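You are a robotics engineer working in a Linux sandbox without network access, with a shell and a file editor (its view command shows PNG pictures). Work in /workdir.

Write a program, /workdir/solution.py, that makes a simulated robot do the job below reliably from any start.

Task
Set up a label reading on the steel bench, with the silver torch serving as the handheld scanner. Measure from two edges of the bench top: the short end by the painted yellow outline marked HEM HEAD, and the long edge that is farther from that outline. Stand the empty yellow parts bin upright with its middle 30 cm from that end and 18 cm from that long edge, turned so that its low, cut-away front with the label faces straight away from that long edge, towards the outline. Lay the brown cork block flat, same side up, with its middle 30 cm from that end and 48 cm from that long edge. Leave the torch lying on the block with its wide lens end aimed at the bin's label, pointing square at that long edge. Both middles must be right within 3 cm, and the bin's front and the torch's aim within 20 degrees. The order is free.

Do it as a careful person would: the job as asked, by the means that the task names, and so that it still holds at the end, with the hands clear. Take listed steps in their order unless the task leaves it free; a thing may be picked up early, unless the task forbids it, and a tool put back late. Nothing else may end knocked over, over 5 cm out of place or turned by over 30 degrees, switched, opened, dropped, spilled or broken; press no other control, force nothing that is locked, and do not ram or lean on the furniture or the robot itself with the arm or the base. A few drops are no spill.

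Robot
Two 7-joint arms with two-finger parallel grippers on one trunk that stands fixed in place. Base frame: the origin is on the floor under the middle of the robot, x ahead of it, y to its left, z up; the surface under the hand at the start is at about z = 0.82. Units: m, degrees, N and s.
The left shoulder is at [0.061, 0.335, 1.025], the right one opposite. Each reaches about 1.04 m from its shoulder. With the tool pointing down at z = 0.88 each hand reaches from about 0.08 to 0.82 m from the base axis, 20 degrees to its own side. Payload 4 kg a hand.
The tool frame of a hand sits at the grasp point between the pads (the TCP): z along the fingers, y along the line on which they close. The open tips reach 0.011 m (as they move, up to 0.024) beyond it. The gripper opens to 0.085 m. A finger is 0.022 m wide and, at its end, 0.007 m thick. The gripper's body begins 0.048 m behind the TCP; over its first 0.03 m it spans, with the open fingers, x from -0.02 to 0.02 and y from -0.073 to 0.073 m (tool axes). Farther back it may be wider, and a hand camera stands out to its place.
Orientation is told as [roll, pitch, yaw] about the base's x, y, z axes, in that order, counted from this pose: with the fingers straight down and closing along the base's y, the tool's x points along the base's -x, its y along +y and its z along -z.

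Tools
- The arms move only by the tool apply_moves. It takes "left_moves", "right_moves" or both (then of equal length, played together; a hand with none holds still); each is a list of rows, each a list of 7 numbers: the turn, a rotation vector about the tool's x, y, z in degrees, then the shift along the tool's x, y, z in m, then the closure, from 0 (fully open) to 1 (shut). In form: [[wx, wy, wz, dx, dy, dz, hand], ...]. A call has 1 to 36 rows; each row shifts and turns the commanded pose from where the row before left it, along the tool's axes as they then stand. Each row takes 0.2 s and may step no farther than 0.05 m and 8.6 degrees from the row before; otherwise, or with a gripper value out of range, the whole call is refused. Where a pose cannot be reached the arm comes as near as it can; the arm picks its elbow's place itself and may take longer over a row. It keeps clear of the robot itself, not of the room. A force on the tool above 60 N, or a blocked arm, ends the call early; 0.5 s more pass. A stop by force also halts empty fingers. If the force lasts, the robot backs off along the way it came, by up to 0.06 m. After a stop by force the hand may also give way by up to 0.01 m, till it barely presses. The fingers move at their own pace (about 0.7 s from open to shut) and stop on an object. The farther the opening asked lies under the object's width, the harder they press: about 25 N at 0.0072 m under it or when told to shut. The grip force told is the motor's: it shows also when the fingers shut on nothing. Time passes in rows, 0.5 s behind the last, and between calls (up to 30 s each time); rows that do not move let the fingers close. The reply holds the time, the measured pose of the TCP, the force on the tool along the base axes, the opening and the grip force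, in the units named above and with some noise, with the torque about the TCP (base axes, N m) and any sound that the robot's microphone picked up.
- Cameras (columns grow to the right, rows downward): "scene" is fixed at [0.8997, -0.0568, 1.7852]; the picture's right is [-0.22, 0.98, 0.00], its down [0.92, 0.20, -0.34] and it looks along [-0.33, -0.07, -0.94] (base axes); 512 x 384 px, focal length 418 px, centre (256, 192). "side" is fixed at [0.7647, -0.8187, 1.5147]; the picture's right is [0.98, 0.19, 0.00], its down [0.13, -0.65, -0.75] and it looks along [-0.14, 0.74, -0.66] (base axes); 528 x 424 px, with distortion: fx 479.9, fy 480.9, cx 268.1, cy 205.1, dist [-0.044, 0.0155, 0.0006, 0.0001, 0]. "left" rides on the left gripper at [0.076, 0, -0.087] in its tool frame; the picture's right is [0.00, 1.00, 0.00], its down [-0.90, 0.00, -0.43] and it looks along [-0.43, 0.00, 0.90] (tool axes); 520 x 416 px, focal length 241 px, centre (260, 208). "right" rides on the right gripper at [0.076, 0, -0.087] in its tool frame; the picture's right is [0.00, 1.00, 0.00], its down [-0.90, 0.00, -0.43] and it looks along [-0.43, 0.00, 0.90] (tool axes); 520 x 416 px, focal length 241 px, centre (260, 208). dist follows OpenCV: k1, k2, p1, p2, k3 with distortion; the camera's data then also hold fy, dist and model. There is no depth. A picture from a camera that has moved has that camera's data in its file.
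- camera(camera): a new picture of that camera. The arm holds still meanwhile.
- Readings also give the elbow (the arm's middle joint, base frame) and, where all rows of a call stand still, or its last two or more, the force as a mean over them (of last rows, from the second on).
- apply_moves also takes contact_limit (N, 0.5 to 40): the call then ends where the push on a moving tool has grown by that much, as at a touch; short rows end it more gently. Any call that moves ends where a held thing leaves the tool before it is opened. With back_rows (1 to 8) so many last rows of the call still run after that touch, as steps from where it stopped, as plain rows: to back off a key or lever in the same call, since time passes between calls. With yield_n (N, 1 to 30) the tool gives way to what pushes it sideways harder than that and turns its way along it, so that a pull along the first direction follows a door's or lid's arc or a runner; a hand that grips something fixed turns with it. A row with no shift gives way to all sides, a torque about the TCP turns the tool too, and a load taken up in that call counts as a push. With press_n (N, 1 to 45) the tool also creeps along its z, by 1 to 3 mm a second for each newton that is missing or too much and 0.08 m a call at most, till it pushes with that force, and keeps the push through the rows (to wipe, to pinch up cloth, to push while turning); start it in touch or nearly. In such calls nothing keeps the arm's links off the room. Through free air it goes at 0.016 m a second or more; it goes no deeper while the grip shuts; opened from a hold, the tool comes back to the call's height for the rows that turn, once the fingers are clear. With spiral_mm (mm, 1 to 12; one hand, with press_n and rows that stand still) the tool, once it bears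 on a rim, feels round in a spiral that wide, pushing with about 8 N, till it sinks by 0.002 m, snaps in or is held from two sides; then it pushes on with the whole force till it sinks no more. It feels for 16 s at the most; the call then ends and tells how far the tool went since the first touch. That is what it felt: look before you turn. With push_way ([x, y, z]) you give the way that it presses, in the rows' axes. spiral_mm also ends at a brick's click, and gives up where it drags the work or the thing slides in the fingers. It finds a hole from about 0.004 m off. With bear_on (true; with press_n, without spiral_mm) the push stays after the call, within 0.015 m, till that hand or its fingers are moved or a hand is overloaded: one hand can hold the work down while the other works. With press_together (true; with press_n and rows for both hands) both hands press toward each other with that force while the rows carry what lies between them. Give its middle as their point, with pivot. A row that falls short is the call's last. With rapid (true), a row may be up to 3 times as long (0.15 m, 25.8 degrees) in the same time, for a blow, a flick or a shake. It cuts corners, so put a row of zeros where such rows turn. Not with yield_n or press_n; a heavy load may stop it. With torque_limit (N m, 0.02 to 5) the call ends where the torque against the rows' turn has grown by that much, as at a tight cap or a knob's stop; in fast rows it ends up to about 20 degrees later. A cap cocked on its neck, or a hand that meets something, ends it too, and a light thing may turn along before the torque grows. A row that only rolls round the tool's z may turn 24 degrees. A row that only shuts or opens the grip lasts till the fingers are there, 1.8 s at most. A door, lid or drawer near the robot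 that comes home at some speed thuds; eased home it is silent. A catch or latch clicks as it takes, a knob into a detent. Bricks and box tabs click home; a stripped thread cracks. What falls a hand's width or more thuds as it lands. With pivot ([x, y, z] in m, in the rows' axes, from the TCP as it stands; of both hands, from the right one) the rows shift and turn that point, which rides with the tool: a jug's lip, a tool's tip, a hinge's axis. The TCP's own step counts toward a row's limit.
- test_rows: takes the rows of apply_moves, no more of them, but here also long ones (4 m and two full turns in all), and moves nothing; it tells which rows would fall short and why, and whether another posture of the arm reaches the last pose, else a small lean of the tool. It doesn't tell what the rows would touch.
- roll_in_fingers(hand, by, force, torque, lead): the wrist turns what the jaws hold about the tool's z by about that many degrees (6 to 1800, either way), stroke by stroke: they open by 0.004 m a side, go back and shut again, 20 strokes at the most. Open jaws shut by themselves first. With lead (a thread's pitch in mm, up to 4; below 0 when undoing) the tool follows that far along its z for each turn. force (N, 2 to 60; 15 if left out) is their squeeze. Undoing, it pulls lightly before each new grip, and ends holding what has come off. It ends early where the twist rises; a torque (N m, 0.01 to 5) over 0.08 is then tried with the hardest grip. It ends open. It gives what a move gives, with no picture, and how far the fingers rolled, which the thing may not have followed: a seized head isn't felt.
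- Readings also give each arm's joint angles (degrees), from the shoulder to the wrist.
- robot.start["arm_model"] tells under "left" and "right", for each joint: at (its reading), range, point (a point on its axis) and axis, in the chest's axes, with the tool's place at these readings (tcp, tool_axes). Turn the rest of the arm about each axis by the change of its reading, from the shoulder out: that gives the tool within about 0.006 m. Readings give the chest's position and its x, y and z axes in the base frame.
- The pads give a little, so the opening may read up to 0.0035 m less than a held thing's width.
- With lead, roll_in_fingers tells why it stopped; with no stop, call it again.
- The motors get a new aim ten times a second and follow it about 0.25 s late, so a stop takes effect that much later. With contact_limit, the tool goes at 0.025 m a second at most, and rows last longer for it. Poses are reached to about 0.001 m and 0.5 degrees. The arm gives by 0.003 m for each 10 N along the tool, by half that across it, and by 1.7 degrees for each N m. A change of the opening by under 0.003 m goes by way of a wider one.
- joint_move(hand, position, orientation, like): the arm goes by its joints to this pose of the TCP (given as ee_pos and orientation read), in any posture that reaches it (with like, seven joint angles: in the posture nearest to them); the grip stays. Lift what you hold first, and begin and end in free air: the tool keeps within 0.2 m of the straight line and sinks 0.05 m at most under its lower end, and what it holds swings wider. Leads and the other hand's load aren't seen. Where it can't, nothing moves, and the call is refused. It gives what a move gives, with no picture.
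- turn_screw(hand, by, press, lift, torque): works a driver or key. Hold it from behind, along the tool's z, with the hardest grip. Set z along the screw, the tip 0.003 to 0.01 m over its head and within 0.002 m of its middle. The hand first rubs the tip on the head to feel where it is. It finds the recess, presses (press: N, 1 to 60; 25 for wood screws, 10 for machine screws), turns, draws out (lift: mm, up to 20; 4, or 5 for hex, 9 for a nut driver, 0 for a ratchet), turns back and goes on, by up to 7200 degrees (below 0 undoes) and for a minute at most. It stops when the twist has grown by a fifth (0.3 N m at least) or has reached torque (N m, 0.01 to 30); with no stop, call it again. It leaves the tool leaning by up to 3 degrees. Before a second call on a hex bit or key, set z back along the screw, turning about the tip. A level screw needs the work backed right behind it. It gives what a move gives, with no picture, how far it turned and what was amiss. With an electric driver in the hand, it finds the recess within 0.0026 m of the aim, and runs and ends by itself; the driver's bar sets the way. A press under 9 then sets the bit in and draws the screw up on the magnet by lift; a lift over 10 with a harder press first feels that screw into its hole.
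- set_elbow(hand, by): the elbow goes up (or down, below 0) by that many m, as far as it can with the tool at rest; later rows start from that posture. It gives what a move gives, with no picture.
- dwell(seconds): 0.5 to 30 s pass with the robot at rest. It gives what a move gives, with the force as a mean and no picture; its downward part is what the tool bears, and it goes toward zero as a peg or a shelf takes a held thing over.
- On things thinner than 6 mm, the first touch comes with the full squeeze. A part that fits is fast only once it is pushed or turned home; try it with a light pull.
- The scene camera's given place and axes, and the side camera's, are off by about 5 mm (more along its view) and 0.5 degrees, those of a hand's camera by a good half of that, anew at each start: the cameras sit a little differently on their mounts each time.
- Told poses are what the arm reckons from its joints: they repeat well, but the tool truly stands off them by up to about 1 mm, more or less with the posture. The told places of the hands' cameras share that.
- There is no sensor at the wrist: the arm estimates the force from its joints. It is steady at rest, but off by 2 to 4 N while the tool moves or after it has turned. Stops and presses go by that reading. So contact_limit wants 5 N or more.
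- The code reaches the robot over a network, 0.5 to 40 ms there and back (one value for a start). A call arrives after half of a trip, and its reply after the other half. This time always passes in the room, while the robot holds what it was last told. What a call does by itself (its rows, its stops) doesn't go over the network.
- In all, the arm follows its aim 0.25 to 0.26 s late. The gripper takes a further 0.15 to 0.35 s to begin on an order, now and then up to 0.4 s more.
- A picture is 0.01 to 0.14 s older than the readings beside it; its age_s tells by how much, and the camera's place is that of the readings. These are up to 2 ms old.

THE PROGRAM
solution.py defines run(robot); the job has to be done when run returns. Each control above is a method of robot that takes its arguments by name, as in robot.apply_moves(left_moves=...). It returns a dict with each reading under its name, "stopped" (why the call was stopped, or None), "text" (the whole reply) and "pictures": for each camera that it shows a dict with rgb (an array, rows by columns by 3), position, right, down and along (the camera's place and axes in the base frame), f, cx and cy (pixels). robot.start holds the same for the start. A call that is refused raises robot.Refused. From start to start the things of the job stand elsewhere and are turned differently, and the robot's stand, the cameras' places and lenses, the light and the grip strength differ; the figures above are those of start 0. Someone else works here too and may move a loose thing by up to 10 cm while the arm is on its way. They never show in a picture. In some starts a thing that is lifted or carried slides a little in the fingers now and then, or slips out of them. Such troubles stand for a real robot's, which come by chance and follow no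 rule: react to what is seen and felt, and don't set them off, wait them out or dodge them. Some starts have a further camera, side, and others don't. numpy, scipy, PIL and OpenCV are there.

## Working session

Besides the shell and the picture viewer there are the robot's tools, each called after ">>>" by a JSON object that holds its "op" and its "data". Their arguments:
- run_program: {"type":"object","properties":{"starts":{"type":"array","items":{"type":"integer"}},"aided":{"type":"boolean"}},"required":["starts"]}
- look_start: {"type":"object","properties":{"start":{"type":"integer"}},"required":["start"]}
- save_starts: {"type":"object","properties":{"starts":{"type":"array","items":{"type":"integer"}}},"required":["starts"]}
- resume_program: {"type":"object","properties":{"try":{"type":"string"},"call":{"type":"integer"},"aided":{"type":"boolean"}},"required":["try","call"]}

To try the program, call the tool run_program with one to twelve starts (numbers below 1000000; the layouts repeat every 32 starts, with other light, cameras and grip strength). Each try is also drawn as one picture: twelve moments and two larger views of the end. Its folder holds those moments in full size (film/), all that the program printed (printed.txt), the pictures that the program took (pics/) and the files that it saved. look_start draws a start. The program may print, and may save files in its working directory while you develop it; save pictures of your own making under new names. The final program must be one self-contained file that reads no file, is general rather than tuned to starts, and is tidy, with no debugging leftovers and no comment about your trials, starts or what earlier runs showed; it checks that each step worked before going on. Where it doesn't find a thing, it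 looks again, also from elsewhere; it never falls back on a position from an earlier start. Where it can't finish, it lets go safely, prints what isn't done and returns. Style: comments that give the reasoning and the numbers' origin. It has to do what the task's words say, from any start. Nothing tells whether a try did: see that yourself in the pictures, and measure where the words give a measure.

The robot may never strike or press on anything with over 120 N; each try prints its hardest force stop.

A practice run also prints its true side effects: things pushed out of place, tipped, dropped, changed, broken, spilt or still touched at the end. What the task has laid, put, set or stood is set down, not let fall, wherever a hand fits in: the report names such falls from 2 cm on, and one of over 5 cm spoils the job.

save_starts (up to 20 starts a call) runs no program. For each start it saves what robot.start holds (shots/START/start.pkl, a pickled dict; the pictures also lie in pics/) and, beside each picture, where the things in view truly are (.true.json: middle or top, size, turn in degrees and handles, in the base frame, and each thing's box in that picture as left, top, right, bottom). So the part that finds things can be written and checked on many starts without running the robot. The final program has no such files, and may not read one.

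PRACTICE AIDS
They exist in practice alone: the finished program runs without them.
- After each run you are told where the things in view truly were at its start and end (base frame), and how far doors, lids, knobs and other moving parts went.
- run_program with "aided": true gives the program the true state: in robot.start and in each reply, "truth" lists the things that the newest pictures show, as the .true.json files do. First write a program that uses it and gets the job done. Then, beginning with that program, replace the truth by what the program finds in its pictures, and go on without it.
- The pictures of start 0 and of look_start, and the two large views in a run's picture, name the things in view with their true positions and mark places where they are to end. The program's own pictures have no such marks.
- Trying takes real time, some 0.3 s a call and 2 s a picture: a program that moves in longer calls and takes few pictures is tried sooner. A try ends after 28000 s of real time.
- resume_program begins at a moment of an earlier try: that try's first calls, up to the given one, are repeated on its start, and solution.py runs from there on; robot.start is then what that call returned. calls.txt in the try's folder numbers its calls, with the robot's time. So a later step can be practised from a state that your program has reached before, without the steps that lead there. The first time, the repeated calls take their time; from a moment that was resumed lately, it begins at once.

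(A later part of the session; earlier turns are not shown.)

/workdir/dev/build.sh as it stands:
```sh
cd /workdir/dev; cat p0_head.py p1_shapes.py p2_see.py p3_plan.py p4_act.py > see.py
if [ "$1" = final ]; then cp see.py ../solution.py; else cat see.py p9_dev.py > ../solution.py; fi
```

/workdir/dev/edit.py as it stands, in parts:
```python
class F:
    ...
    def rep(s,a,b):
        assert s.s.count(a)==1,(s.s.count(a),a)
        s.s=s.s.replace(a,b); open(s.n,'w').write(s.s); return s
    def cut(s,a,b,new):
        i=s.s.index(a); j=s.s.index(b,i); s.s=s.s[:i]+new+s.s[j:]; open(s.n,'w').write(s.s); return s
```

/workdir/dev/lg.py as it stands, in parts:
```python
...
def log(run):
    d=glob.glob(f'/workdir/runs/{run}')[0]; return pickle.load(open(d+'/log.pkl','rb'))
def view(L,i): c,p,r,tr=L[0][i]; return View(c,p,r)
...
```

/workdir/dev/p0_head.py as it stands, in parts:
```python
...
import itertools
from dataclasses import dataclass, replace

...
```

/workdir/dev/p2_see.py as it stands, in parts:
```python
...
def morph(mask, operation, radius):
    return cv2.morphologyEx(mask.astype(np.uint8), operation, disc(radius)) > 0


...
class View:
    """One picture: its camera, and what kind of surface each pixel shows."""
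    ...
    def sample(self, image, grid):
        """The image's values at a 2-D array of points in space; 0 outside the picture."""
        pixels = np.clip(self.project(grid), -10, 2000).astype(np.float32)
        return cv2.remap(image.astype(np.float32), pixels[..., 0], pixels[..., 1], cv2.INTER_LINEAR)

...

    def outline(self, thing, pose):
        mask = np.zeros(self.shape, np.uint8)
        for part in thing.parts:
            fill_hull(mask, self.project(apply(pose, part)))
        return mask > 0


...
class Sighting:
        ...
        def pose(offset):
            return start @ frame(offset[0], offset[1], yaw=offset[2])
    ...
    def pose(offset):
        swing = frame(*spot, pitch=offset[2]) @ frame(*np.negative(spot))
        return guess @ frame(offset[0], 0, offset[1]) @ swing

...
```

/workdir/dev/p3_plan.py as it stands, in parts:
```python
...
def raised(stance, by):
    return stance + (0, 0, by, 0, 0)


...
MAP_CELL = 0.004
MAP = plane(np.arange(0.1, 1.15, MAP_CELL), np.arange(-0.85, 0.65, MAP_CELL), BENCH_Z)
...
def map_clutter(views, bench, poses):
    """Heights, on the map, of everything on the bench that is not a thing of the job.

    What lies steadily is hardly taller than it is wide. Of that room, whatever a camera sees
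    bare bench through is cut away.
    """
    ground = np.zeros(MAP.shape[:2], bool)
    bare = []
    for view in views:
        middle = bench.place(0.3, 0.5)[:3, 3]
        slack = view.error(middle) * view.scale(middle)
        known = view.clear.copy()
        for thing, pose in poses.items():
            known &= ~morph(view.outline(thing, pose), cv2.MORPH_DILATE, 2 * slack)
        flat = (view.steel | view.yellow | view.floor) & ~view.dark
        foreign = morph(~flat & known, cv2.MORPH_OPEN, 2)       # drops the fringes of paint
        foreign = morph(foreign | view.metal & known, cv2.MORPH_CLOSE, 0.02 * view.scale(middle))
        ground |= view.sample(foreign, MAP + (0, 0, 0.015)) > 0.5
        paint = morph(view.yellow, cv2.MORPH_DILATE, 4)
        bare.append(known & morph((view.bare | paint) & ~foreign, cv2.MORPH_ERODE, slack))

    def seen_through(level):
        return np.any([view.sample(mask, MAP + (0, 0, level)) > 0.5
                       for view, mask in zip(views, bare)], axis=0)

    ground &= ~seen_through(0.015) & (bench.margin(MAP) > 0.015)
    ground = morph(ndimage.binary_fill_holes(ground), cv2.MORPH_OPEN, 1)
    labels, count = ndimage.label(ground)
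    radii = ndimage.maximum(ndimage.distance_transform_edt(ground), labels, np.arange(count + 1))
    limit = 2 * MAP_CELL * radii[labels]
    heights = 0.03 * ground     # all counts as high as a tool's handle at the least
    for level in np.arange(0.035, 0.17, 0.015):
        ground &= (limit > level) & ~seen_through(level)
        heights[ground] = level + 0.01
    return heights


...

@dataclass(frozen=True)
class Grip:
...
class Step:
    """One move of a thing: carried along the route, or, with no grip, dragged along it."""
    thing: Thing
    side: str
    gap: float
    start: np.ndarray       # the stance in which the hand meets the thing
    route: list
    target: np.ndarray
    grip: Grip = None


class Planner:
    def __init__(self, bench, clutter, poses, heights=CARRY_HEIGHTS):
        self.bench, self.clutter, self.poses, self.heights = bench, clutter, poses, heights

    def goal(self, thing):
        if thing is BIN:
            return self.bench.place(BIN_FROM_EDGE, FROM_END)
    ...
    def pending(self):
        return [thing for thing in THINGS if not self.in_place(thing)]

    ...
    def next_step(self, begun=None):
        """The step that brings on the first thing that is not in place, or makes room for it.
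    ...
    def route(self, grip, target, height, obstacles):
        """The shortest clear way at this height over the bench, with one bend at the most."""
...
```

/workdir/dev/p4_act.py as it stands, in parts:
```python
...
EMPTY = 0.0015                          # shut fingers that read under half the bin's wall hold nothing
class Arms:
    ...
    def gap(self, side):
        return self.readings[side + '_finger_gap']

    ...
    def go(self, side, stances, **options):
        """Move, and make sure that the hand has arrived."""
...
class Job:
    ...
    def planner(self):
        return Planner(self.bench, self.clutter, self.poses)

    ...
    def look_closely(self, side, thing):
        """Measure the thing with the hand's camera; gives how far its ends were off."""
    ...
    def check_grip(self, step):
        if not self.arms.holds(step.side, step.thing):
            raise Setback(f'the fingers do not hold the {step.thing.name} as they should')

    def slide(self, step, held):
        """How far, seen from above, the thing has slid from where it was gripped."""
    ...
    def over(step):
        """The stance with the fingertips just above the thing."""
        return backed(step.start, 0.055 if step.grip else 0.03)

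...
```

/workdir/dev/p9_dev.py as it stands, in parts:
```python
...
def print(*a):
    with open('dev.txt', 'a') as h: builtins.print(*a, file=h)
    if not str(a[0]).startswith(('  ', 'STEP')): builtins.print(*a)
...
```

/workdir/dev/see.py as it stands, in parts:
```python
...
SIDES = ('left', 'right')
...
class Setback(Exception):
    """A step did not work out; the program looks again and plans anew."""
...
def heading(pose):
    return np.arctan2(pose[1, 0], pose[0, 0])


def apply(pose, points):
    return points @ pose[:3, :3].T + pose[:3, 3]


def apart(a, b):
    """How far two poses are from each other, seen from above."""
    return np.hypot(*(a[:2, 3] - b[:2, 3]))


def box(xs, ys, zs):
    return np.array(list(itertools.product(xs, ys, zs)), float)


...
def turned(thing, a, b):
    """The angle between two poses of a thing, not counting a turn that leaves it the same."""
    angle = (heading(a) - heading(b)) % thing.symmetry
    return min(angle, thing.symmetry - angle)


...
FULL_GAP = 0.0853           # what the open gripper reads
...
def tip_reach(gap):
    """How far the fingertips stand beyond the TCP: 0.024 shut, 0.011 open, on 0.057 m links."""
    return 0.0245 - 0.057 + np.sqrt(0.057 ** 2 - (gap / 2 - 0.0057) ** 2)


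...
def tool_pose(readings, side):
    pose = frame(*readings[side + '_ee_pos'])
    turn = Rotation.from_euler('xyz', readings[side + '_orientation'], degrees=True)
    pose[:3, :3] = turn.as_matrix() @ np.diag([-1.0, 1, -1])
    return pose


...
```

```bash
cd /workdir/dev; cat p4_act.py; cat p9_dev.py
```

```text
# ------------------------------------------------------------------------------------------------
# Moving
# ------------------------------------------------------------------------------------------------

# Where an idle hand waits: out of the fixed cameras' view, its own camera facing the work.
PARKED = {'left': np.array([0.46, 0.50, 1.16, 80 * DEG, -20 * DEG]),
          'right': np.array([0.46, -0.55, 1.16, -100 * DEG, -20 * DEG])}
ELBOW_UP = [0, 20, 0, 80, 0, 80, 0]     # the posture that arm_angles reckons with
SHUT = 0.0
EMPTY = 0.0015                          # shut fingers that read under half the bin's wall hold nothing


class Arms:
    """The robot's controls, in stances and finger gaps."""

    def __init__(self, robot):
        self.robot = robot
        self.readings = robot.start
        self.fixed_cameras = [name for name in robot.start['pictures'] if name not in SIDES]
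        self.asked_gap = {side: FULL_GAP for side in SIDES}

    def pose(self, side):
        return tool_pose(self.readings, side)

    def stance(self, side):
        pose = self.pose(side)
        yaw = np.arctan2(pose[0, 1], -pose[1, 1])
        return unwound(side, np.array([*pose[:3, 3], yaw, np.arctan2(pose[2, 0], -pose[2, 2])]))

    def gap(self, side):
        return self.readings[side + '_finger_gap']

    def holds(self, side, thing):
        return self.gap(side) > EMPTY and abs(self.gap(side) - thing.thickness) < 0.008

    def look(self, camera):
        return View(camera, self.robot.camera(camera=camera)['pictures'][camera], self.readings)

    def _row(self, side, motion):
        closure = np.clip(1 - self.asked_gap[side] / FULL_GAP, 0, 1)
        return [float(value) for value in (*motion, closure)]

    def _play(self, side, rows, **options):
        for first in range(0, len(rows), 36):
            moves = {side + '_moves': rows[first:first + 36]}
            self.readings = self.robot.apply_moves(**moves, **options)
            if self.readings['stopped']:
                return self.readings['stopped']
        return None

    def move(self, side, stances, shift=0.04, turn=8 * DEG, **options):
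        """Go through the stances by rows of that size; gives the reason if the move was stopped."""
        knots = [self.stance(side), *stances]
        poses = [self.pose(side)] + [stance_pose(stance) for leg in zip(knots, knots[1:])
                                     for stance in between(*leg, shift, turn)[1:]]
        rows = []
        for before, after in zip(poses, poses[1:]):
            change = np.linalg.inv(before) @ after
            twist = Rotation.from_matrix(change[:3, :3]).as_rotvec(degrees=True)
            twist *= min(1.0, 8.5 / max(np.linalg.norm(twist), 1e-6))       # a row's limit is 8.6
            rows.append(self._row(side, [*twist, *change[:3, 3]]))
        return self._play(side, rows, **options)

    def go(self, side, stances, **options):
        """Move, and make sure that the hand has arrived."""
        for _ in range(2):
            stopped = self.move(side, stances, **options)
            if stopped:
                raise Setback(f'the {side} hand was stopped: {stopped}')
            stances = stances[-1:]
            off = np.linalg.inv(stance_pose(stances[0])) @ self.pose(side)
            if (np.linalg.norm(off[:3, 3]) < 0.004
                    and Rotation.from_matrix(off[:3, :3]).magnitude() < 2.5 * DEG):
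                return
        raise Setback(f'the {side} hand fell short')

    def lower(self, side, floor):
        """Go straight down, to that height at the most; tells whether something was touched."""
        stance = self.stance(side)
        # At 1.5 mm a row the arm's lag of 0.25 s adds only some 6 N after the touch.
        return self.move(side, [raised(stance, floor - stance[2])], shift=0.0015, contact_limit=6)

    def set_gap(self, side, gap):
        self.asked_gap[side] = gap
        self._play(side, [self._row(side, [0] * 6)])

    def rise(self, side):
        """Draw the empty hand back along its fingers to travel height."""
        stance = self.stance(side)
        if stance[2] < TRAVEL_Z - 0.005:
            self.move(side, [backed(stance, TRAVEL_Z - stance[2])], shift=0.025)

    def travel(self, side, stance):
        """Take the empty hand to a stance at travel height; by the joints if rows fall short."""
        self.rise(side)
        try:
            self.go(side, [unwound(side, stance)])
        except Setback:
            if self.readings['stopped'] or not self.swing(side, raised(stance, 0.04)):
                raise
            self.go(side, [unwound(side, stance)])

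    def swing(self, side, stance):
        """Go by the joints, into the elbow-up posture; tells whether the robot found a way."""
        turn = Rotation.from_matrix(stance_pose(stance)[:3, :3] @ np.diag([-1.0, 1, -1]))
        try:
            self.readings = self.robot.joint_move(
                hand=side, position=stance[:3].tolist(),
                orientation=turn.as_euler('xyz', degrees=True).tolist(), like=ELBOW_UP)
        except self.robot.Refused:
            return False
        return True

    def park(self, side):
        if np.linalg.norm(self.stance(side)[:3] - PARKED[side][:3]) > 0.02:
            self.rise(side)
            self.asked_gap[side] = FULL_GAP
            self.travel(side, PARKED[side])

    def look_at(self, spot):
        """A picture of a spot on the bench, by the nearer hand pointing at it from 0.28 m above."""
        side = min(SIDES, key=lambda side: abs(spot[1] - shoulder(side)[1]))
        way = spot - shoulder(side)
        yaw, distance = np.arctan2(way[1], way[0]), np.hypot(way[0], way[1])
        out = np.clip(distance - 0.1, 0.35, 0.6)        # well within reach and clear of the trunk
        place = apply(frame(*shoulder(side)[:2], BENCH_Z, yaw), np.array([out, 0, 0.28]))
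        self.travel(side, np.array([*place, yaw, min(np.arctan2(distance - out, 0.28), 45 * DEG)]))
        view = self.look(side)
        self.park(side)
        return view


# ------------------------------------------------------------------------------------------------
# The job
# ------------------------------------------------------------------------------------------------

MOST_ROUNDS = 24            # three to six are needed if nothing goes amiss


class Job:
    def __init__(self, robot):
        self.arms = Arms(robot)
        self.bench = None
        self.poses = {}
        self.clutter = None
        self.undone = list(THINGS)

    def planner(self):
        return Planner(self.bench, self.clutter, self.poses)

    def others(self, thing):
        return {other: pose for other, pose in self.poses.items() if other is not thing}

    def run(self):
        for side in SIDES:
            self.arms.swing(side, PARKED[side])
        setbacks = 0
        for _ in range(MOST_ROUNDS):
            try:
                self.survey()
                self.undone = self.planner().pending()
                if not self.undone:
                    return
                self.carry_out(self.planner().next_step())
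                setbacks = 0
            except Setback as setback:
                print(f'Looking again: {setback}.')
                setbacks += 1
                if setbacks == 7:
                    raise GiveUp(str(setback)) from setback
        raise GiveUp('the things did not stay in place')

    # -- Looking ---------------------------------------------------------------------------------

    def survey(self):
        """Find the bench's corner, the three things and the clutter, with the hands clear."""
        for side in SIDES:
            self.arms.park(side)
        views = [self.arms.look(camera) for camera in (*self.arms.fixed_cameras, *SIDES)]
        self.bench = self.bench or self.find_bench(views)
        for thing in THINGS:
            self.poses[thing] = self.find(views, thing)
        self.clutter = map_clutter(views, self.bench, self.poses)

    def find_bench(self, views):
        """If these views leave the corner in doubt, look along the bench's near part too."""
        more = (self.arms.look_at(spot) for spot in box([0.5], (0.3, 0, -0.3), [BENCH_Z]))
        for seen in itertools.accumulate(([view] for view in more), initial=views):
            bench = Bench(seen)
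            if bench.confirmed(seen):
                return bench
        raise Setback('the corner of the bench by the painted outline is not to be seen')

    def find(self, views, thing):
        """Where the thing is. Whatever the far views leave in doubt is looked at from close by."""
        known, others = self.poses.get(thing), self.others(thing)
        if known is not None:
            sighting = fit(views, thing, known, others, either_way=False)
            if (sighting.match > GLIMPSED and apart(known, sighting.pose) < 0.016
                    and turned(thing, known, sighting.pose) < 12 * DEG):
                return known
        hint = search(views, thing, self.bench, others)
        if known is None and hint.match > PLAIN:
            return hint.pose
        places = [hint.pose, known] if hint.match > PLAIN else [known, hint.pose]
        places += [self.bench.place(*place) for place in box((0.15, 0.42), (0.15, 0.42, 0.7), [0])]
        for spot in (place[:3, 3] for place in places if place is not None):
            sighting = search([self.arms.look_at(spot)], thing, self.bench, others, spot)
            expected = known is not None and apart(known, sighting.pose) < 0.03
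            if sighting.match > (FOUND if expected else PLAIN):
                return sighting.pose
        raise Setback(f'the {thing.name} is not to be seen')

    def look_closely(self, side, thing):
        """Measure the thing with the hand's camera; gives how far its ends were off."""
        views, known = [self.arms.look(side)], self.poses[thing]
        if thing is TORCH and apart(known, self.poses[BLOCK]) < 0.18:   # it may have nudged its bed
            bed = fit(views, BLOCK, self.poses[BLOCK], self.others(BLOCK))
            if bed.match > GLIMPSED:
                self.poses[BLOCK] = bed.pose
        sighting = fit_resting(views, thing, known, self.others(thing))
        if sighting.match < FOUND:
            raise Setback(f'the {thing.name} is not where it was')
        self.poses[thing] = sighting.pose
        return apart(known, sighting.pose) + turned(thing, known, sighting.pose) * thing.size[0] / 2

    def check_grip(self, step):
        if not self.arms.holds(step.side, step.thing):
            raise Setback(f'the fingers do not hold the {step.thing.name} as they should')

    def slide(self, step, held):
        """How far, seen from above, the thing has slid from where it was gripped."""
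        if step.thing is BIN:       # it fills the picture; the look after setting it down tells
            return np.zeros(2)
        expected = self.arms.pose(step.side) @ held
        view = self.arms.look(step.side)
        view.clear &= ~morph(view.dark, cv2.MORPH_DILATE, 4)    # the torch mirrors the black fingers
        sighting = fit_held([view], step.thing, expected, step.grip.spot)
        return (sighting.pose - expected)[:2, 3] * (sighting.match > FOUND)

    # -- Handling --------------------------------------------------------------------------------

    def carry_out(self, step):
        step = self.approach(step)
        if not step:
            return
        if step.grip:
            self.carry(step)
        else:
            self.drag(step)
        self.arms.move(step.side, [hovering(self.arms.stance(step.side))], shift=0.025)
        self.look_closely(step.side, step.thing)

    def approach(self, step):
        """Bring the open fingers to the thing, looking on the way; gives the step as last planned."""
        arms, thing, side = self.arms, step.thing, step.side
        close = False
        for _ in range(8):
            arms.asked_gap[side] = step.gap
            if close:
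                arms.go(side, [self.over(step)], shift=0.03)
            else:
                arms.travel(side, hovering(step.start))
            shifted = self.look_closely(side, thing)
            if not self.planner().pending():
                return None
            before, step = step, self.planner().next_step(step)
            if (step.thing, step.side) != (thing, side):
                return None
            similar = np.abs(step.start - before.start).max() < 0.2 and shifted < 0.02
            if close and similar:
                arms.asked_gap[side] = step.gap
                end = step.start if step.grip else raised(step.start, 0.008)
                arms.go(side, [self.over(step), end], shift=0.005, contact_limit=10)
                return step
            close = similar
        raise Setback(f'the {thing.name} does not lie still')

    @staticmethod
    def over(step):
        """The stance with the fingertips just above the thing."""
        return backed(step.start, 0.055 if step.grip else 0.03)

    def drag(self, step):
        """Feel for the thing's top, then slide it; the rubber pads hold better than the bench."""
        arms, side = self.arms, step.side
        if not arms.lower(side, step.start[2] - 0.008):
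            raise Setback(f'the {step.thing.name} is not under the fingertips')
        arms.move(side, [arms.stance(side) + step.route[-1] - step.start], shift=0.005,
                  press_n=6, push_way=(-arms.pose(side)[2, :3]).tolist())
        self.poses[step.thing] = step.target

    def carry(self, step):
        """Grip the thing, carry it along the route and set it down."""
        arms, thing, side = self.arms, step.thing, step.side
        arms.set_gap(side, SHUT)
        held = np.linalg.inv(stance_pose(step.start)) @ self.poses[thing]
        rest = step.start
        try:
            self.check_grip(step)
            arms.go(side, step.route[:1], shift=0.01)
            self.check_grip(step)
            arms.go(side, step.route[1:], shift=0.02, turn=6 * DEG)
            self.check_grip(step)
            rest = step.grip.stance(step.target)
            arms.go(side, [step.route[-1] - (*self.slide(step, held), 0, 0, 0)], shift=0.01)
            self.poses[thing] = step.target
        finally:
            self.set_down(step, min(rest[2], arms.stance(side)[2]))

    def set_down(self, step, height):
        """Lower the hand until what it holds bears on something, at about that height; let go."""
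        arms, side = self.arms, step.side
        stance = arms.stance(side)
        if arms.gap(side) > EMPTY and stance[2] > height + 0.002:
            arms.lower(side, height - 0.005)
        arms.set_gap(side, step.gap)


def run(robot):
    job = Job(robot)
    try:
        job.run()
        print('The bin, the block and the torch are in place.')
    except (GiveUp, robot.Refused) as trouble:
        print(f'Stopped: {trouble}. Not in place: {", ".join(thing.name for thing in job.undone)}.')
        for side in SIDES:
            job.arms.rise(side)


# ---- development logging ----
import pickle, time, sys
_LOG = []
import builtins
def print(*a):
    with open('dev.txt', 'a') as h: builtins.print(*a, file=h)
    if not str(a[0]).startswith(('  ', 'STEP')): builtins.print(*a)
def _f(p): return f'({p[0,3]:.3f} {p[1,3]:.3f} {p[2,3]:.3f} y{heading(p)/DEG:.1f} p{-np.arcsin(p[2,0])/DEG:.1f})'
class _Spy:
    def __init__(s, r): s.r = r; s.start = r.start; s.Refused = r.Refused; s.last = r.start; s.t0 = time.time()
    def __getattr__(s, n):
        def call(**k):
            x = getattr(s.r, n)(**k)
            if n == 'camera':
                tr = [t for t in x.get('truth', []) if t['name'] in ('parts bin', 'sanding block', 'torch')]
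                _LOG.append((k['camera'], x['pictures'][k['camera']], {a: b for a, b in s.last.items() if a != 'pictures'}, tr))
                print(f'  pic{len(_LOG)-1}', k['camera'], *[f"{t['name'][-5:]}{t['centre']}y{t['yaw']}t{t['tilt']}" for t in tr])
            else:
                s.last = x
                h = k.get('hand') or ('left' if 'left_moves' in k else 'right')
                print(f"  mv t{x['t']} r{time.time()-s.t0:.0f} {n[0]} {h[0]} n{len(k.get(h+'_moves', []))}", x[h+'_ee_pos'], 'F', x[h+'_wrist_force'], 'g', x[h+'_finger_gap'], x[h+'_grasp_force'], 'q', [round(q) for q in x[h+'_joint angles']], x['stopped'] or '', *[l for l in x['text'].split('\n') if 'sound' in l or 'heard' in l])
            return x
        return call
def _wrap(name):
    f = globals()[name]
    def g(views, thing, guess, *a):
        r = f(views, thing, guess, *a)
        print(f'  {name} {thing.name} {_f(guess)} -> {_f(r.pose)} m{r.match:.2f} s{r.score:.0f}')
        _FITS.append((name, len(_LOG), len(views), thing.name, guess, r.pose, r.match, {k.name: v for k, v in a[0].items()} if isinstance(a[0], dict) else a[0]))
        return r
    globals()[name] = g
_FITS = []
_wrap('fit_resting'); _wrap('fit_held')
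_co = Job.carry_out
def _carry_out(self, st):
    print('STEP', st.thing.name, st.side, 'draw' if not st.grip else '', f'lean{st.start[4]/DEG:.0f} yaw{st.start[3]/DEG:.0f} h{st.route[0][2]-st.start[2]:.3f} to', _f(st.target), 'bench', _f(self.bench.corner))
    _MAPS.append(self.clutter.astype('f2'))
    return _co(self, st)
_MAPS = []
_fit = fit
def fit(views, thing, guess, others, either_way=True):
    r = _fit(views, thing, guess, others, either_way)
    if not either_way or (thing is BLOCK and sys._getframe(1).f_code.co_name == 'look_closely'):
        print(f'  FIND {thing.name} {_f(r.pose)} m{r.match:.2f} nv{len(views)}')
        _FITS.append(('fit', len(_LOG), len(views), thing.name, guess, r.pose, r.match, None))
    return r
Job.carry_out = _carry_out
_run = run
def run(robot):
    try: _run(_Spy(robot))
    finally: pickle.dump((_LOG, _FITS, _MAPS), open('log.pkl', 'wb'))
```

```bash
cd /workdir/dev; for f in edit.py sh.py lg.py t_cl.py fz.py fb.py t3.py t_plan.py; do echo "=== $f"; cat $f; done; ls ../runs; nproc
```

```text
=== edit.py
class F:
    def __init__(s,n): s.n='/workdir/dev/'+n; s.s=open(s.n).read()
    def rep(s,a,b):
        assert s.s.count(a)==1,(s.s.count(a),a)
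        s.s=s.s.replace(a,b); open(s.n,'w').write(s.s); return s
    def cut(s,a,b,new):
        i=s.s.index(a); j=s.s.index(b,i); s.s=s.s[:i]+new+s.s[j:]; open(s.n,'w').write(s.s); return s
=== sh.py
import sys,re
# compact view of dev.txt: python3 sh.py run [from_step] [to_step]
L=open(f'/workdir/runs/{sys.argv[1]}/dev.txt').read().split('\n')
a=int(sys.argv[2]) if len(sys.argv)>2 else -1; b=int(sys.argv[3]) if len(sys.argv)>3 else a
k=0; last={}
for l in L:
    if l.startswith('STEP'): k+=1; l=f'{k} '+l.split(' bench')[0]+(' bench'+l.split(' bench')[1] if k==1 else '')
    if not (a<=k<=b):
        if not l.startswith('  ') and a<0: print(l[:140])
        continue
    if l.startswith('  pic'):
        items=re.findall(r'(bin|block|torch)(\[.*?\]y\S+)',l); ch=[n+v for n,v in items if last.get(n)!=v]; last.update(items)
        l=' '.join(l.split()[:2]+ch)
        if not ch: continue
    l=re.sub(r' r\d+ ',' ',l); l=re.sub(r' q \[.*?\]','',l) if 'q' not in sys.argv else l; l=re.sub(r' p-?0\.0\)',')',l).replace(', ',' ').replace(' 0.820 ',' ')
    print(l[:150])
=== lg.py
from t_see import *
import os
BY={t.name:t for t in THINGS}
def log(run):
    d=glob.glob(f'/workdir/runs/{run}')[0]; return pickle.load(open(d+'/log.pkl','rb'))
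def view(L,i): c,p,r,tr=L[0][i]; return View(c,p,r)
def rgb(L,i): return L[0][i][1]['rgb']
def tposes(L,i):
    T={t['name']:t for t in L[0][i][3]}
    return {th:tpose(th,T[n]) for th,n in NAMES.items() if n in T}
def show(items,cols=3,name='t.png',cls=True):
    a=[];b=[]
    for L,i in items:
        v=view(L,i); a.append(rgb(L,i)); b.append(overlay(v,classes(v,rgb(L,i)),tposes(L,i)))
    save(name,tile(a+b if cls else a,cols))
def err(th,p,tp):
    d=(p-tp)[:3,3]*1000; a=wrap((heading(p)-heading(tp))*2*np.pi/th.symmetry)*th.symmetry/2/np.pi/DEG
    return f'{th.name} {d[0]:4.0f} {d[1]:4.0f} {d[2]:3.0f} a{a:4.0f}'
def crops(items,th,name='t.png',r=0.13,size=240):
    a=[];b=[]
    for L,i in items:
        v=view(L,i); T=tposes(L,i); p=T[th][:3,3]; c=v.project(p); h=r*v.scale(p)
        M=np.array([[size/2/h,0,size/2-c[0]*size/2/h],[0,size/2/h,size/2-c[1]*size/2/h]])
        a.append(cv2.warpAffine(rgb(L,i),M,(size,size))); b.append(cv2.warpAffine(overlay(v,classes(v,rgb(L,i)),{th:T[th]}),M,(size,size),flags=cv2.INTER_NEAREST))
    save(name,tile(a+b,len(a)))
def crop(v,im,p,r=0.15,size=200):
    c=v.project(p); h=r*v.scale(p)
    return cv2.warpAffine(im,np.array([[size/2/h,0,size/2-c[0]*size/2/h],[0,size/2/h,size/2-c[1]*size/2/h]]),(size,size),flags=cv2.INTER_NEAREST)
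def surveys(L):
    out=[]
    for i,e in enumerate(L[0]):
        if e[0]=='scene': out.append(list(range(i,i+(4 if L[0][i+1][0]=='side' else 3))))
    return out
=== t_cl.py
from lg import *
import t_plan
ims=[]
for d in sorted(glob.glob('/workdir/runs/'+sys.argv[2]))[:int(sys.argv[4])]:
    L=log(os.path.basename(d)); S=surveys(L); ids=S[int(sys.argv[3])]
    V=[view(L,i) for i in ids if L[0][i][0]!=sys.argv[1]]; b=Bench(V); T={}
    for i in ids: T.update(tposes(L,i))
    for th in T: T[th][2,3]=0.85 if T[th][2,3]>0.828 else 0.82
    im=np.ascontiguousarray(t_plan.mapim(map_clutter(V,b,T),T)[30:250,20:320]); cv2.putText(im,d.split('start')[1],(5,15),0,.5,(255,255,255)); ims.append(im)
save('t.png',tile(ims,5))
=== fz.py
from t_plan import *
# fuzz: mode near = torch dropped around the placed block; move = one thing moved up to 10 cm
mode=sys.argv[1]; seed=int(sys.argv[2]); N=int(sys.argv[3]); rng=np.random.default_rng(seed); S={}
def clear(th,p,cl,poses,b,room): 
    return Obstacles(cl,[(o,q) for o,q in poses.items() if o is not th]).room(apply(frame(z=.006)@p,thing_points(th)))>=room and b.margin(p[:3,3])>0.06
bad=[];lens=[];tt=time.time()
for k in range(N):
    n=int(rng.integers(32))
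    if n not in S: S[n]=setup(n)
    b,cl,poses=S[n]; poses=dict(poses); P=Planner(b,cl,poses)
    if mode=='near':
        poses[BIN]=P.goal(BIN); poses[BLOCK]=P.goal(BLOCK); th=TORCH
        while 1:
            p=poses[BLOCK]@frame(rng.uniform(-.12,.05),rng.uniform(-.1,.1),0,np.pi+rng.normal()*25*DEG)
            if clear(th,p,cl,poses,b,0.001): break
    else:
        th=THINGS[rng.integers(3)]
        for _ in range(12):
            st=Planner(b,cl,poses).next_step()
            if st.thing is th: break
            poses[st.thing]=st.target
        while 1:
            a=rng.uniform(0,7); r=rng.uniform(.04,.1); p=frame(r*np.cos(a),r*np.sin(a))@poses[th]@frame(yaw=rng.normal()*8*DEG)
            if clear(th,p,cl,poses,b,0.005): break
    poses[th]=p; out,ok=simulate(b,cl,poses); lens.append(len(out))
    if not ok:
        bad.append((n,poses)); rel=np.linalg.inv(poses[BLOCK])@p
        print(len(bad)-1,'L',n,th.name,p[:2,3],round(heading(p)/DEG),rel[:2,3] if mode=='near' else '',len(out),' | '.join(out[-3:])[:130],flush=True)
print('failed',len(bad),'of',N,np.bincount(lens),round(time.time()-tt),'s'); pickle.dump([(n,{t.name:p for t,p in q.items()}) for n,q in bad],open(f'bad_{mode}.pkl','wb'))
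=== fb.py
from t_plan import *
BY={t.name:t for t in THINGS}
def cases(*fs):
    for f in fs:
        for n,q in pickle.load(open(f,'rb')):
            b,cl,_=setup(n); yield n,b,cl,{BY[k]:v for k,v in q.items()}
if __name__=='__main__':
    ims=[]
    for k,(n,b,cl,poses) in enumerate(cases(*sys.argv[1:])):
        ims.append(mapim(cl,poses)[40:240,50:300]); P=Planner(b,cl,poses); t=time.time()
        out,ok=simulate(b,cl,poses)
        print(k,n,ok,f'{time.time()-t:.0f}s',[len(P.grips_now(t)) for t in THINGS],' | '.join(o.split(' y')[0]+('' if 'DRAW' in o or 'FAIL' in o else ' h'+o.split(' h')[1][1:5])+(' A'+o.split('ASIDE')[1] if 'ASIDE' in o else '') for o in out[:6]),flush=True)
    save('t.png',tile(ims,5))
=== t3.py
from lg import *
def est(v,r,pic):
    tool=tool_pose(r,v.name); gap=r[v.name+'_finger_gap']; reach=tip_reach(gap)
    ys=np.arange(-0.075,0.0751,0.0005); zs=np.arange(reach-0.045,reach,0.002)
    face=box([0.011],ys,zs).reshape(len(ys),len(zs),3)
    def mm(s):
        d=v.sample(v.dark,apply(tool,face+(0,s,0))); return np.abs(d-d[::-1]).sum()
    return min(np.arange(-0.012,0.0121,0.00025),key=mm)
for d in sorted(glob.glob('/workdir/runs/008*')):
    L=log(os.path.basename(d)); o=d[-7:]
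    for side in SIDES:
        E=[];R=[]
        for nm,n,nv,th,guess,pose,m,_ in L[1]:
            c,p,r,tr=L[0][n-1]
            if nm=='fit_resting' and nv==1 and c==side and m>0.7:
                T={t['name']:t for t in tr}.get(NAMES[BY[th]])
                E.append(est(view(L,n-1),r,p)*1000)
                if T and T['tilt']<5: R.append(((pose[:3,3]-T['centre'])*(1,1,0))@tool_pose(r,side)[:3,:2]*1000)
        o+=f' | {side[0]} est {np.median(E):5.1f} [{min(E):5.1f} {max(E):5.1f}] err y {np.median(R,0)[1]:5.1f}+-{np.std(R,0)[1]:.1f} x {np.median(R,0)[0]:5.1f}'
    print(o)
=== t_plan.py
from t_see import *
np.set_printoptions(precision=2,suppress=True,linewidth=200)
def desc(st):
    t=st.target
    if not st.grip: return f'DRAW {st.thing.name} {st.side[0]} lean{st.start[4]/DEG:.0f} {(st.route[1]-st.route[0])[:2]}'
    return f'{st.thing.name}:{st.side[0]} l{st.grip.lean/DEG:.0f} y{st.start[3]/DEG:.0f}>{st.route[-1][3]/DEG:.0f} h{st.route[0][2]-st.start[2]:.3f} g{st.gap:.3f}'
def simulate(b,cl,poses):
    out=[]
    for k in range(12):
        P=Planner(b,cl,poses)
        if not P.pending(): return out,True
        try: st=P.next_step()
        except Setback as e: out.append('FAIL '+str(e)); break
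        out.append(desc(st)+('' if apart(st.target,P.goal(st.thing))<1e-3 or not st.grip else f' ASIDE{st.target[:2,3]}'))
        poses={**poses,st.thing:st.target}
    return out,False
def setup(n,skip='none'):
    s=load(n);T=truth(n)
    V=[View(c,p,s) for c,p in s['pictures'].items() if c!=skip]; b=Bench(V)
    poses={th:tpose(th,T[NAMES[th]]) for th in THINGS}
    return b,map_clutter(V,b,poses),poses
def mapim(cl,poses): return cv2.applyColorMap(np.clip(Obstacles(cl,poses.items()).heights*1400,0,255).astype(np.uint8),cv2.COLORMAP_TURBO)[...,::-1]
if __name__=='__main__':
  ims=[]
  for n in map(int,sys.argv[2:]):
    b,cl,poses=setup(n,sys.argv[1]); ims.append(mapim(cl,poses)); t=time.time()
    out,ok=simulate(b,cl,poses)
    print(n,f'{time.time()-t:.1f}s',' | '.join(out),flush=True)
  save('t.png',tile(ims[:12],4))
003_start0
004_start0
005_start1
005_start15
006_start0
006_start18
006_start29
006_start31
006_start7
006_start9
007_start15
008_start10
008_start13
008_start2
008_start20
008_start26
008_start3
008_start4
008_start5
008_start6
008_start9
2
```

```bash
cd /workdir/dev; export OMP_NUM_THREADS=1 OPENBLAS_NUM_THREADS=1; sh build.sh; time python3 t_cl.py none '008*' 0 10
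```

```text
real	0m17.472s
user	0m16.917s
sys	0m0.512s
```

View /workdir/dev/t.png

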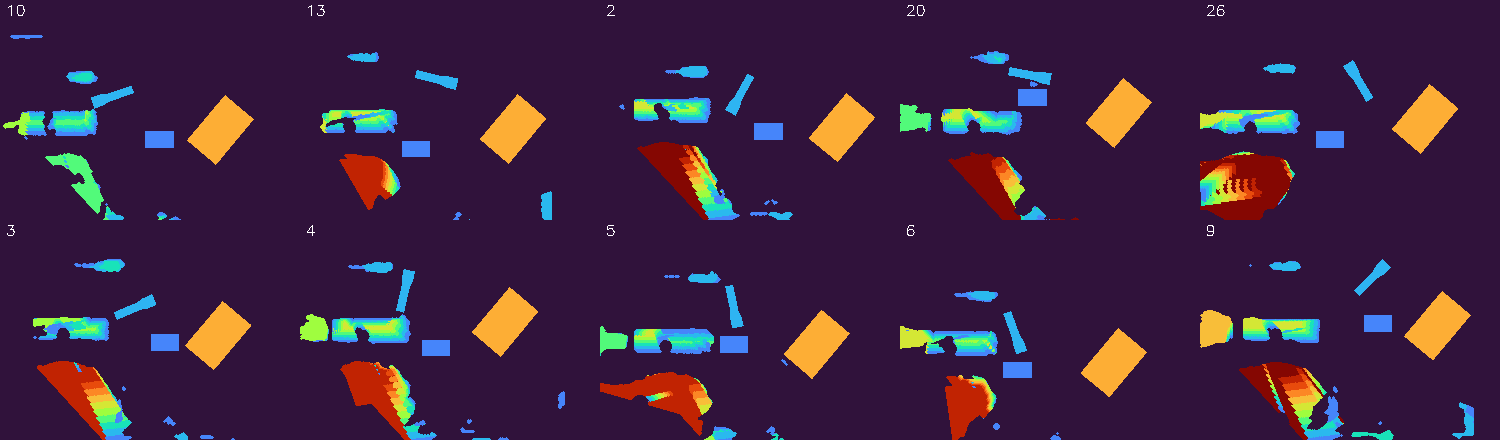

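View /workdir/start0/pics/000_scene.png

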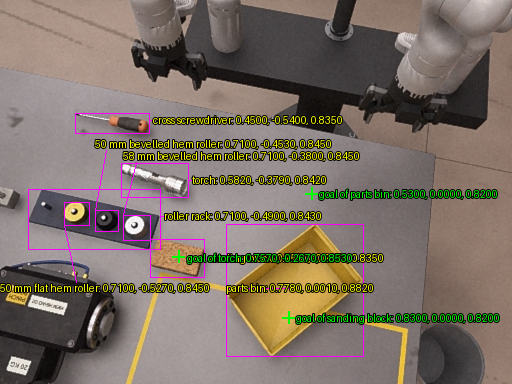

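```bash
cd /workdir/dev; export OMP_NUM_THREADS=1 OPENBLAS_NUM_THREADS=1; cat > e.py <<'EOF'
from edit import F
f=F('p3_plan.py')
f.rep("""    ground = np.zeros(MAP.shape[:2], bool)
    bare = []
""","""    ground, solid = np.zeros((2, *MAP.shape[:2]), bool)
    bare = []
""")
f.rep("""        foreign = morph(foreign | view.metal""","""        solid |= view.sample(foreign, MAP + (0, 0, 0.015)) > 0.5
        foreign = morph(foreign | view.metal""")
f.rep("""    labels, count = ndimage.label(ground)
""","""    ground = ndimage.binary_propagation(solid & ground, mask=ground)    # lone glints are no things
    labels, count = ndimage.label(ground)
""")
F('p0_head.py').rep("dataclass, replace","dataclass")
EOF
python3 e.py; sh build.sh; python3 t_cl.py none '008*' 0 10; cp t.png u.png; python3 t_cl.py side '008*' 2 10; python3 -c "
import cv2,numpy as np
cv2.imwrite('t.png',np.vstack([cv2.imread('u.png'),cv2.imread('t.png')]))"
```

```text
(no output)
```

View /workdir/dev/t.png

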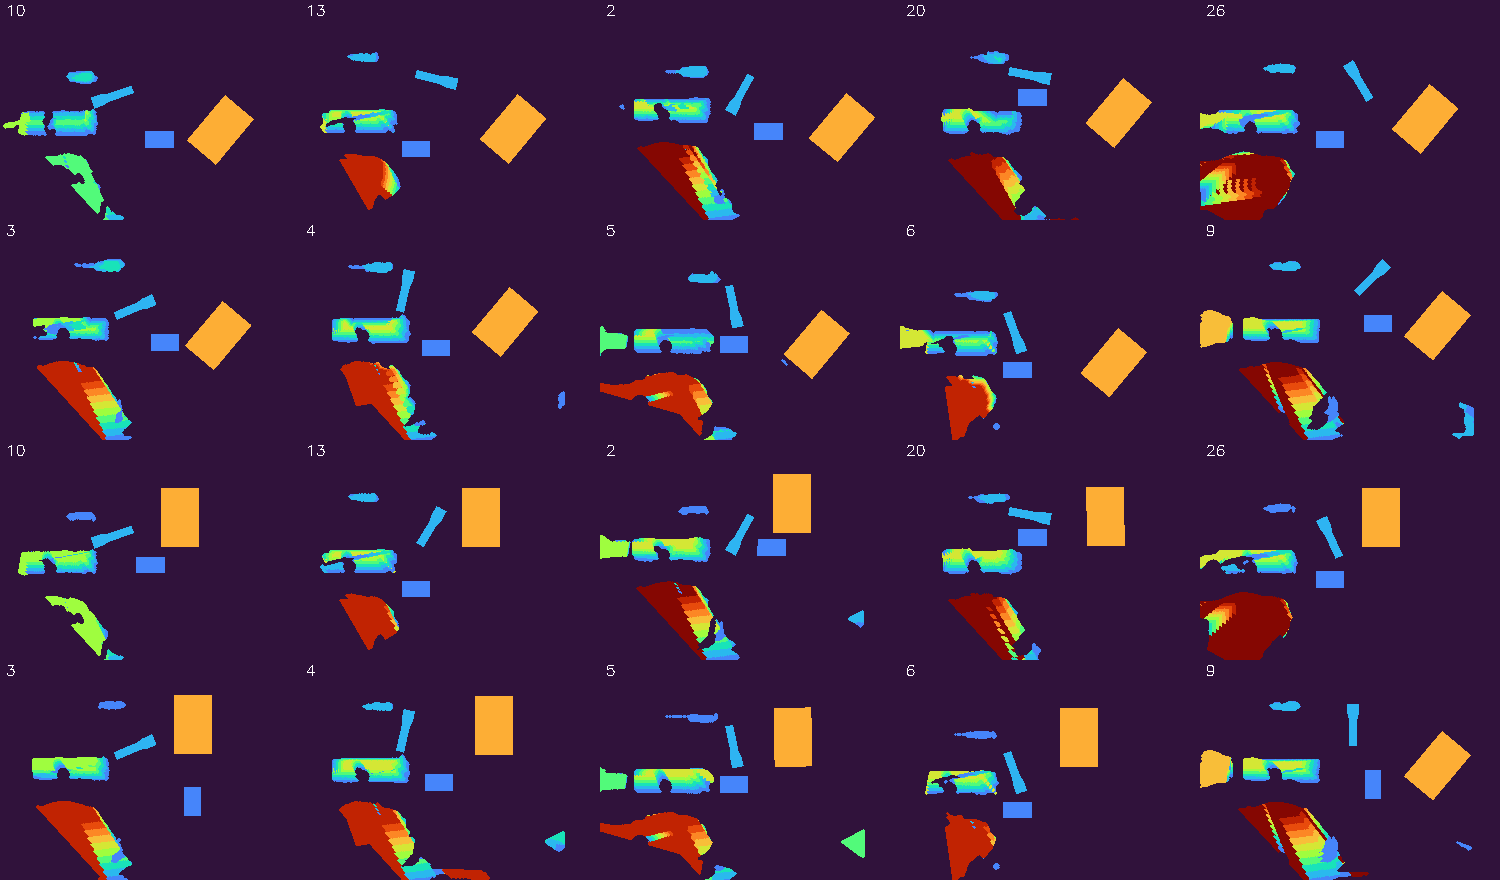

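```bash
cd /workdir/dev; export OMP_NUM_THREADS=1 OPENBLAS_NUM_THREADS=1; cat > e.py <<'EOF'
from edit import F
f=F('p3_plan.py')
f.rep("""    ground = ndimage.binary_propagation(solid & ground, mask=ground)    # lone glints are no things
    labels, count = ndimage.label(ground)
    radii = ndimage.maximum(ndimage.distance_transform_edt(ground), labels, np.arange(count + 1))
    limit = 2 * MAP_CELL * radii[labels]
""","""    labels, count = ndimage.label(ground)
    radii = ndimage.maximum(ndimage.distance_transform_edt(ground), labels, np.arange(count + 1))
    limit = 2 * MAP_CELL * radii[labels]
    # A narrow patch of nothing but glints is a reflection or lettering.
    ground = ndimage.binary_propagation(ground & (solid | (limit > 0.04)), mask=ground)
""")
EOF
python3 e.py; sh build.sh; python3 t3.py
```

```text
start10 | l est   1.8 [  1.8   2.3] err y   1.2+-1.7 x  -0.6 | r est   0.3 [ -1.5   0.5] err y  -1.6+-0.7 x  -2.0
start13 | l est   2.1 [  2.0   2.3] err y   4.1+-1.0 x  -0.6 | r est   2.9 [-12.0   3.8] err y   2.5+-1.0 x   0.7
_start2 | l est   1.5 [  1.3   1.5] err y  -1.5+-2.3 x   6.8 | r est  -1.0 [ -1.7   0.5] err y  -0.6+-1.1 x  -0.6
start20 | l est  -1.2 [ -1.5  -1.0] err y  -1.8+-1.6 x   4.4 | r est   3.0 [-12.0   3.5] err y   2.9+-0.9 x   4.4
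start26 | l est   0.3 [  0.0   0.3] err y   0.2+-0.5 x   0.1 | r est  -2.5 [ -3.0   1.5] err y  -2.7+-1.2 x  -2.3
_start3 | l est  -2.2 [ -2.5  -2.0] err y  -3.3+-0.9 x   1.0 | r est  -1.7 [ -1.7  -1.7] err y  -1.1+-0.6 x   0.9
_start4 | l est  -1.2 [ -1.7  -1.0] err y  -0.8+-0.3 x   1.5 | r est  -4.7 [ -5.2  -4.2] err y  -4.1+-1.2 x  -2.0
_start5 | l est  -0.9 [ -1.2  -0.7] err y  -1.3+-2.3 x   2.3 | r est   2.1 [  0.5   3.3] err y   2.9+-1.7 x  -5.3
_start6 | l est   0.3 [  0.3   1.0] err y   3.1+-0.7 x  -0.4 | r est   0.8 [  0.3   2.0] err y   0.1+-0.8 x  -2.0
_start9 | l est  -2.0 [ -3.0  -1.7] err y  -2.5+-1.1 x  -0.5 | r est   1.0 [  0.0   2.5] err y   0.7+-1.0 x   2.0
```

```bash
cd /workdir/dev; export OMP_NUM_THREADS=1 OPENBLAS_NUM_THREADS=1; cat > t4.py <<'EOF'
from lg import *
def est(v,r):
    tool=tool_pose(r,v.name); gap=r[v.name+'_finger_gap']
    ys=np.arange(-150,151)*0.0005; zs=tip_reach(gap)-np.arange(0.002,0.045,0.002)
    face=box([0.011],ys,zs).reshape(len(ys),len(zs),3)
    def mm(s):
        d=v.sample(v.dark,apply(tool,face+(0,s,0))); return np.abs(d-d[::-1]).sum()/(d.sum()+1), d.mean()
    s=min(np.arange(-0.01,0.0101,0.0005),key=mm)
    return s*1000,*mm(s)
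for d in sorted(glob.glob('/workdir/runs/008*'))[:5]:
    L=log(os.path.basename(d))
    for side in SIDES:
        print(d[-7:],side[0],*['%.1f/%.2f/%.1f'%est(view(L,i),e[2]) for i,e in enumerate(L[0]) if e[0]==side][:14])
EOF
python3 t4.py
```

```text
start10 l 2.0/0.68/0.3 2.0/0.45/0.1 2.0/0.30/0.1 1.5/0.63/0.2 1.5/0.81/0.3 1.0/0.85/0.3 1.0/0.87/0.4 1.5/0.87/0.3 1.0/0.89/0.4
start10 r -1.5/0.86/0.3 -1.5/0.80/0.3 0.5/0.61/0.1 0.5/0.19/0.1 0.5/0.54/0.2 -1.0/0.82/0.3 -0.5/0.33/0.2 -0.5/0.12/0.2 0.0/0.44/0.1 0.5/0.09/0.2 -1.5/0.83/0.3 -1.5/0.78/0.3 -1.0/0.37/0.2 0.5/0.13/0.2
start13 l 2.5/0.48/0.3 2.5/0.48/0.3 2.0/0.31/0.2 2.0/0.20/0.2 2.5/0.41/0.3 2.0/0.67/0.4 0.5/0.65/0.4 0.0/0.64/0.4 2.0/0.15/0.2 -0.5/0.64/0.4 0.5/0.67/0.4 0.5/0.70/0.4
start13 r 3.5/0.88/0.3 3.5/0.29/0.1 4.0/0.24/0.2 3.5/0.55/0.2 3.0/0.75/0.2 3.0/0.82/0.3 3.5/0.79/0.3 2.5/1.43/0.3 3.0/0.16/0.1 3.0/0.52/0.1 3.5/0.82/0.3 1.5/0.24/0.2 3.5/0.81/0.3 3.5/0.81/0.3
_start2 l 0.5/0.43/0.3 1.5/0.12/0.2 1.5/0.12/0.2 1.5/0.37/0.2 1.0/0.44/0.3 0.5/0.50/0.3 1.0/0.49/0.3 1.0/0.51/0.3 0.5/0.53/0.3
_start2 r -2.0/0.80/0.3 -2.0/0.80/0.3 -1.0/0.63/0.2 -1.0/0.13/0.1 -2.0/0.79/0.3 -1.0/0.23/0.2 0.5/0.14/0.2 0.0/0.25/0.2 0.0/0.11/0.2 -2.0/0.42/0.2 -1.5/0.29/0.2 -2.0/0.79/0.3 0.0/0.72/0.3 0.5/0.25/0.2
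start20 l -1.5/0.58/0.3 -1.5/0.45/0.2 -1.5/0.24/0.1 -1.5/0.72/0.2 -1.5/0.66/0.3 -1.5/0.67/0.3 -1.5/0.68/0.3 -1.5/0.69/0.3 -1.5/0.65/0.2 -1.0/0.22/0.2 -1.0/0.16/0.2 -1.5/0.17/0.2 -2.0/0.67/0.3
start20 r 1.5/0.70/0.3 1.5/0.62/0.3 3.0/0.40/0.2 -6.5/0.70/0.4 3.5/0.41/0.2 -6.5/0.72/0.4 3.5/0.41/0.2 -7.0/0.72/0.4 3.0/0.40/0.2 -7.0/0.71/0.4 1.0/0.65/0.3 3.5/0.40/0.2 3.5/0.46/0.2 3.5/0.44/0.2
start26 l 0.5/0.52/0.3 0.5/0.53/0.3 0.0/0.56/0.2 0.0/0.36/0.2 0.0/0.53/0.2 -1.0/0.70/0.4 -1.0/0.72/0.4 -1.0/0.72/0.4 -1.0/0.71/0.4 -1.0/0.74/0.4 -1.0/0.77/0.4
start26 r -0.5/0.94/0.3 1.5/0.96/0.3 -2.5/0.83/0.3 -3.0/0.22/0.2 -0.5/0.94/0.3 -3.0/0.42/0.2 -1.0/0.83/0.3 -2.5/1.11/0.2 -2.5/0.48/0.1 -1.0/0.86/0.3 -3.0/0.43/0.2 -2.5/0.21/0.2 -2.5/0.20/0.2 -1.5/0.66/0.2
```

```bash
cd /workdir/dev; export OMP_NUM_THREADS=1 OPENBLAS_NUM_THREADS=1; cat > e.py <<'EOF'
from edit import F
f=F('p2_see.py')
f.rep("""    def outline(self, thing, pose):""",'''    def sideways_error(self, tool, gap):
        """The two black fingers mirror each other about the tool's middle, wherever it seems to be.

        Gives the share of their faces that does not mirror, and where along y that middle is.
        """
        across, along = np.arange(-150, 151) * 0.0005, tip_reach(gap) - np.arange(1, 23) * 0.002
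        faces = box((0.011,), across, along).reshape(len(across), len(along), 3)

        def mismatch(shift):
            dark = self.sample(self.dark, apply(tool, faces + (0, shift, 0)))
            return (np.abs(dark - dark[::-1]).sum() + 1) / (dark.sum() + 1)

        return min((mismatch(shift), shift) for shift in np.arange(-16, 17) * 0.0005)

    def outline(self, thing, pose):''')
f=F('p4_act.py')
f.rep("""        self.asked_gap = {side: FULL_GAP for side in SIDES}
""","""        self.asked_gap = {side: FULL_GAP for side in SIDES}
        # The clearest View.sideways_error so far; with half not mirroring it tells nothing.
        self.camera_error = {side: (0.5, 0.0) for side in SIDES}
""")
f.rep("""        return View(camera, self.robot.camera(camera=camera)['pictures'][camera], self.readings)
""","""        view = View(camera, self.robot.camera(camera=camera)['pictures'][camera], self.readings)
        if view.on_hand:
            tool = self.pose(camera)
            error = min(self.camera_error[camera], view.sideways_error(tool, self.gap(camera)))
            self.camera_error[camera] = error
            view.position -= tool[:3, 1] * error[1]
        return view
""")
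f.rep("""        return self.gap(side) > EMPTY and abs(self.gap(side) - thing.thickness) < 0.008
""","""        \"\"\"The pads give, so the gap may read 0.0035 under the thing's thickness.\"\"\"
        return self.gap(side) > EMPTY and abs(self.gap(side) - thing.thickness) < 0.0045
""")
f.rep("""                return
        raise Setback(f'the {side} hand fell short')
""","""                return
            if np.linalg.norm(self.readings[side + '_wrist_force']) > 10:
                break           # something holds it back; a second go would only press harder
        raise Setback(f'the {side} hand fell short')
""")
f.rep("""        return apart(known, sighting.pose) + turned(thing, known, sighting.pose) * thing.size[0] / 2
""","""        return (np.linalg.norm(sighting.pose[:3, 3] - known[:3, 3])
                + turned(thing, known, sighting.pose) * thing.size[0] / 2)
""")
f.cut("""            shifted = self.look_closely(side, thing)
""","""        raise Setback(f'the {thing.name} does not lie still')""","""            known = self.poses[thing]
            shifted = self.look_closely(side, thing)
            if close and shifted < 0.008:       # no more than two looks differ by: the plan stands
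                step.follow(self.poses[thing] @ np.linalg.inv(known))
                end = step.start if step.grip else raised(step.start, 0.008)
                arms.go(side, [self.over(step), end], shift=0.005, contact_limit=10)
                return step
            if not self.planner().pending():
                return None
            before, step = step, self.planner().next_step(step)
            if (step.thing, step.side) != (thing, side):
                return None
            close = np.abs(step.start - before.start).max() < 0.2 and shifted < 0.02
""")
f.rep("""            self.check_grip(step)
            rest = step.grip.stance(step.target)
            arms.go(side, [step.route[-1] - (*self.slide(step, held), 0, 0, 0)], shift=0.01)
""","""            self.check_grip(step)
            rest = step.grip.stance(step.target)
            arms.go(side, [step.route[-1] - (*self.slide(step, held), 0, 0, 0)], shift=0.01)
            self.check_grip(step)
""")
f=F('p3_plan.py')
f.rep("""    grip: Grip = None

""",'''    grip: Grip = None

    def follow(self, motion):
        """Let the step's beginning go along with a small level motion of the thing."""
        self.start, self.route[0] = [
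            np.array([*apply(motion, stance[:3]), stance[3] + heading(motion), stance[4]])
            for stance in (self.start, self.route[0])]

''')
EOF
python3 e.py; sh build.sh; time python3 fb.py bad_near1.pkl bad_move.pkl
```

```text
0 11 False 23s [43, 16, 10] bin:r l0 h.020 | bin:r l0 h.020 | bin:r l0 h.020 | bin:r l0 h.020 | bin:r l0 h.020 | bin:r l0 h.020
1 14 False 12s [38, 0, 0] DRAW torch r lean15 [-0.03  0.04] | DRAW torch l lean15 [ 0.01 -0.02] | DRAW torch l lean15 [-0.01  0.02] | DRAW torch l lean15 [ 0.01 -0.02] | DRAW torch l lean15 [-0.01  0.02] | DRAW torch l lean15 [ 0.01 -0.02]
2 29 False 19s [34, 8, 0] DRAW torch r lean15 [ 0.01 -0.05] | bin:r l0 h.020 | bin:r l0 h.020 | bin:r l0 h.020 | bin:r l0 h.020 | bin:r l0 h.020
3 0 False 37s [33, 8, 0] DRAW torch r lean15 [ 0.03 -0.03] | bin:r l0 h.020 | bin:r l0 h.020 | bin:r l0 h.020 | bin:r l0 h.020 | bin:r l0 h.020
4 25 False 23s [36, 16, 10] bin:r l0 h.020 | bin:r l0 h.020 | bin:r l0 h.020 | bin:r l0 h.020 | bin:r l0 h.020 | bin:r l0 h.020
5 2 False 3s [36, 14, 20] FAIL there is no clear way to move the torch
real	2m8.914s
user	2m2.766s
sys	0m6.033s
```

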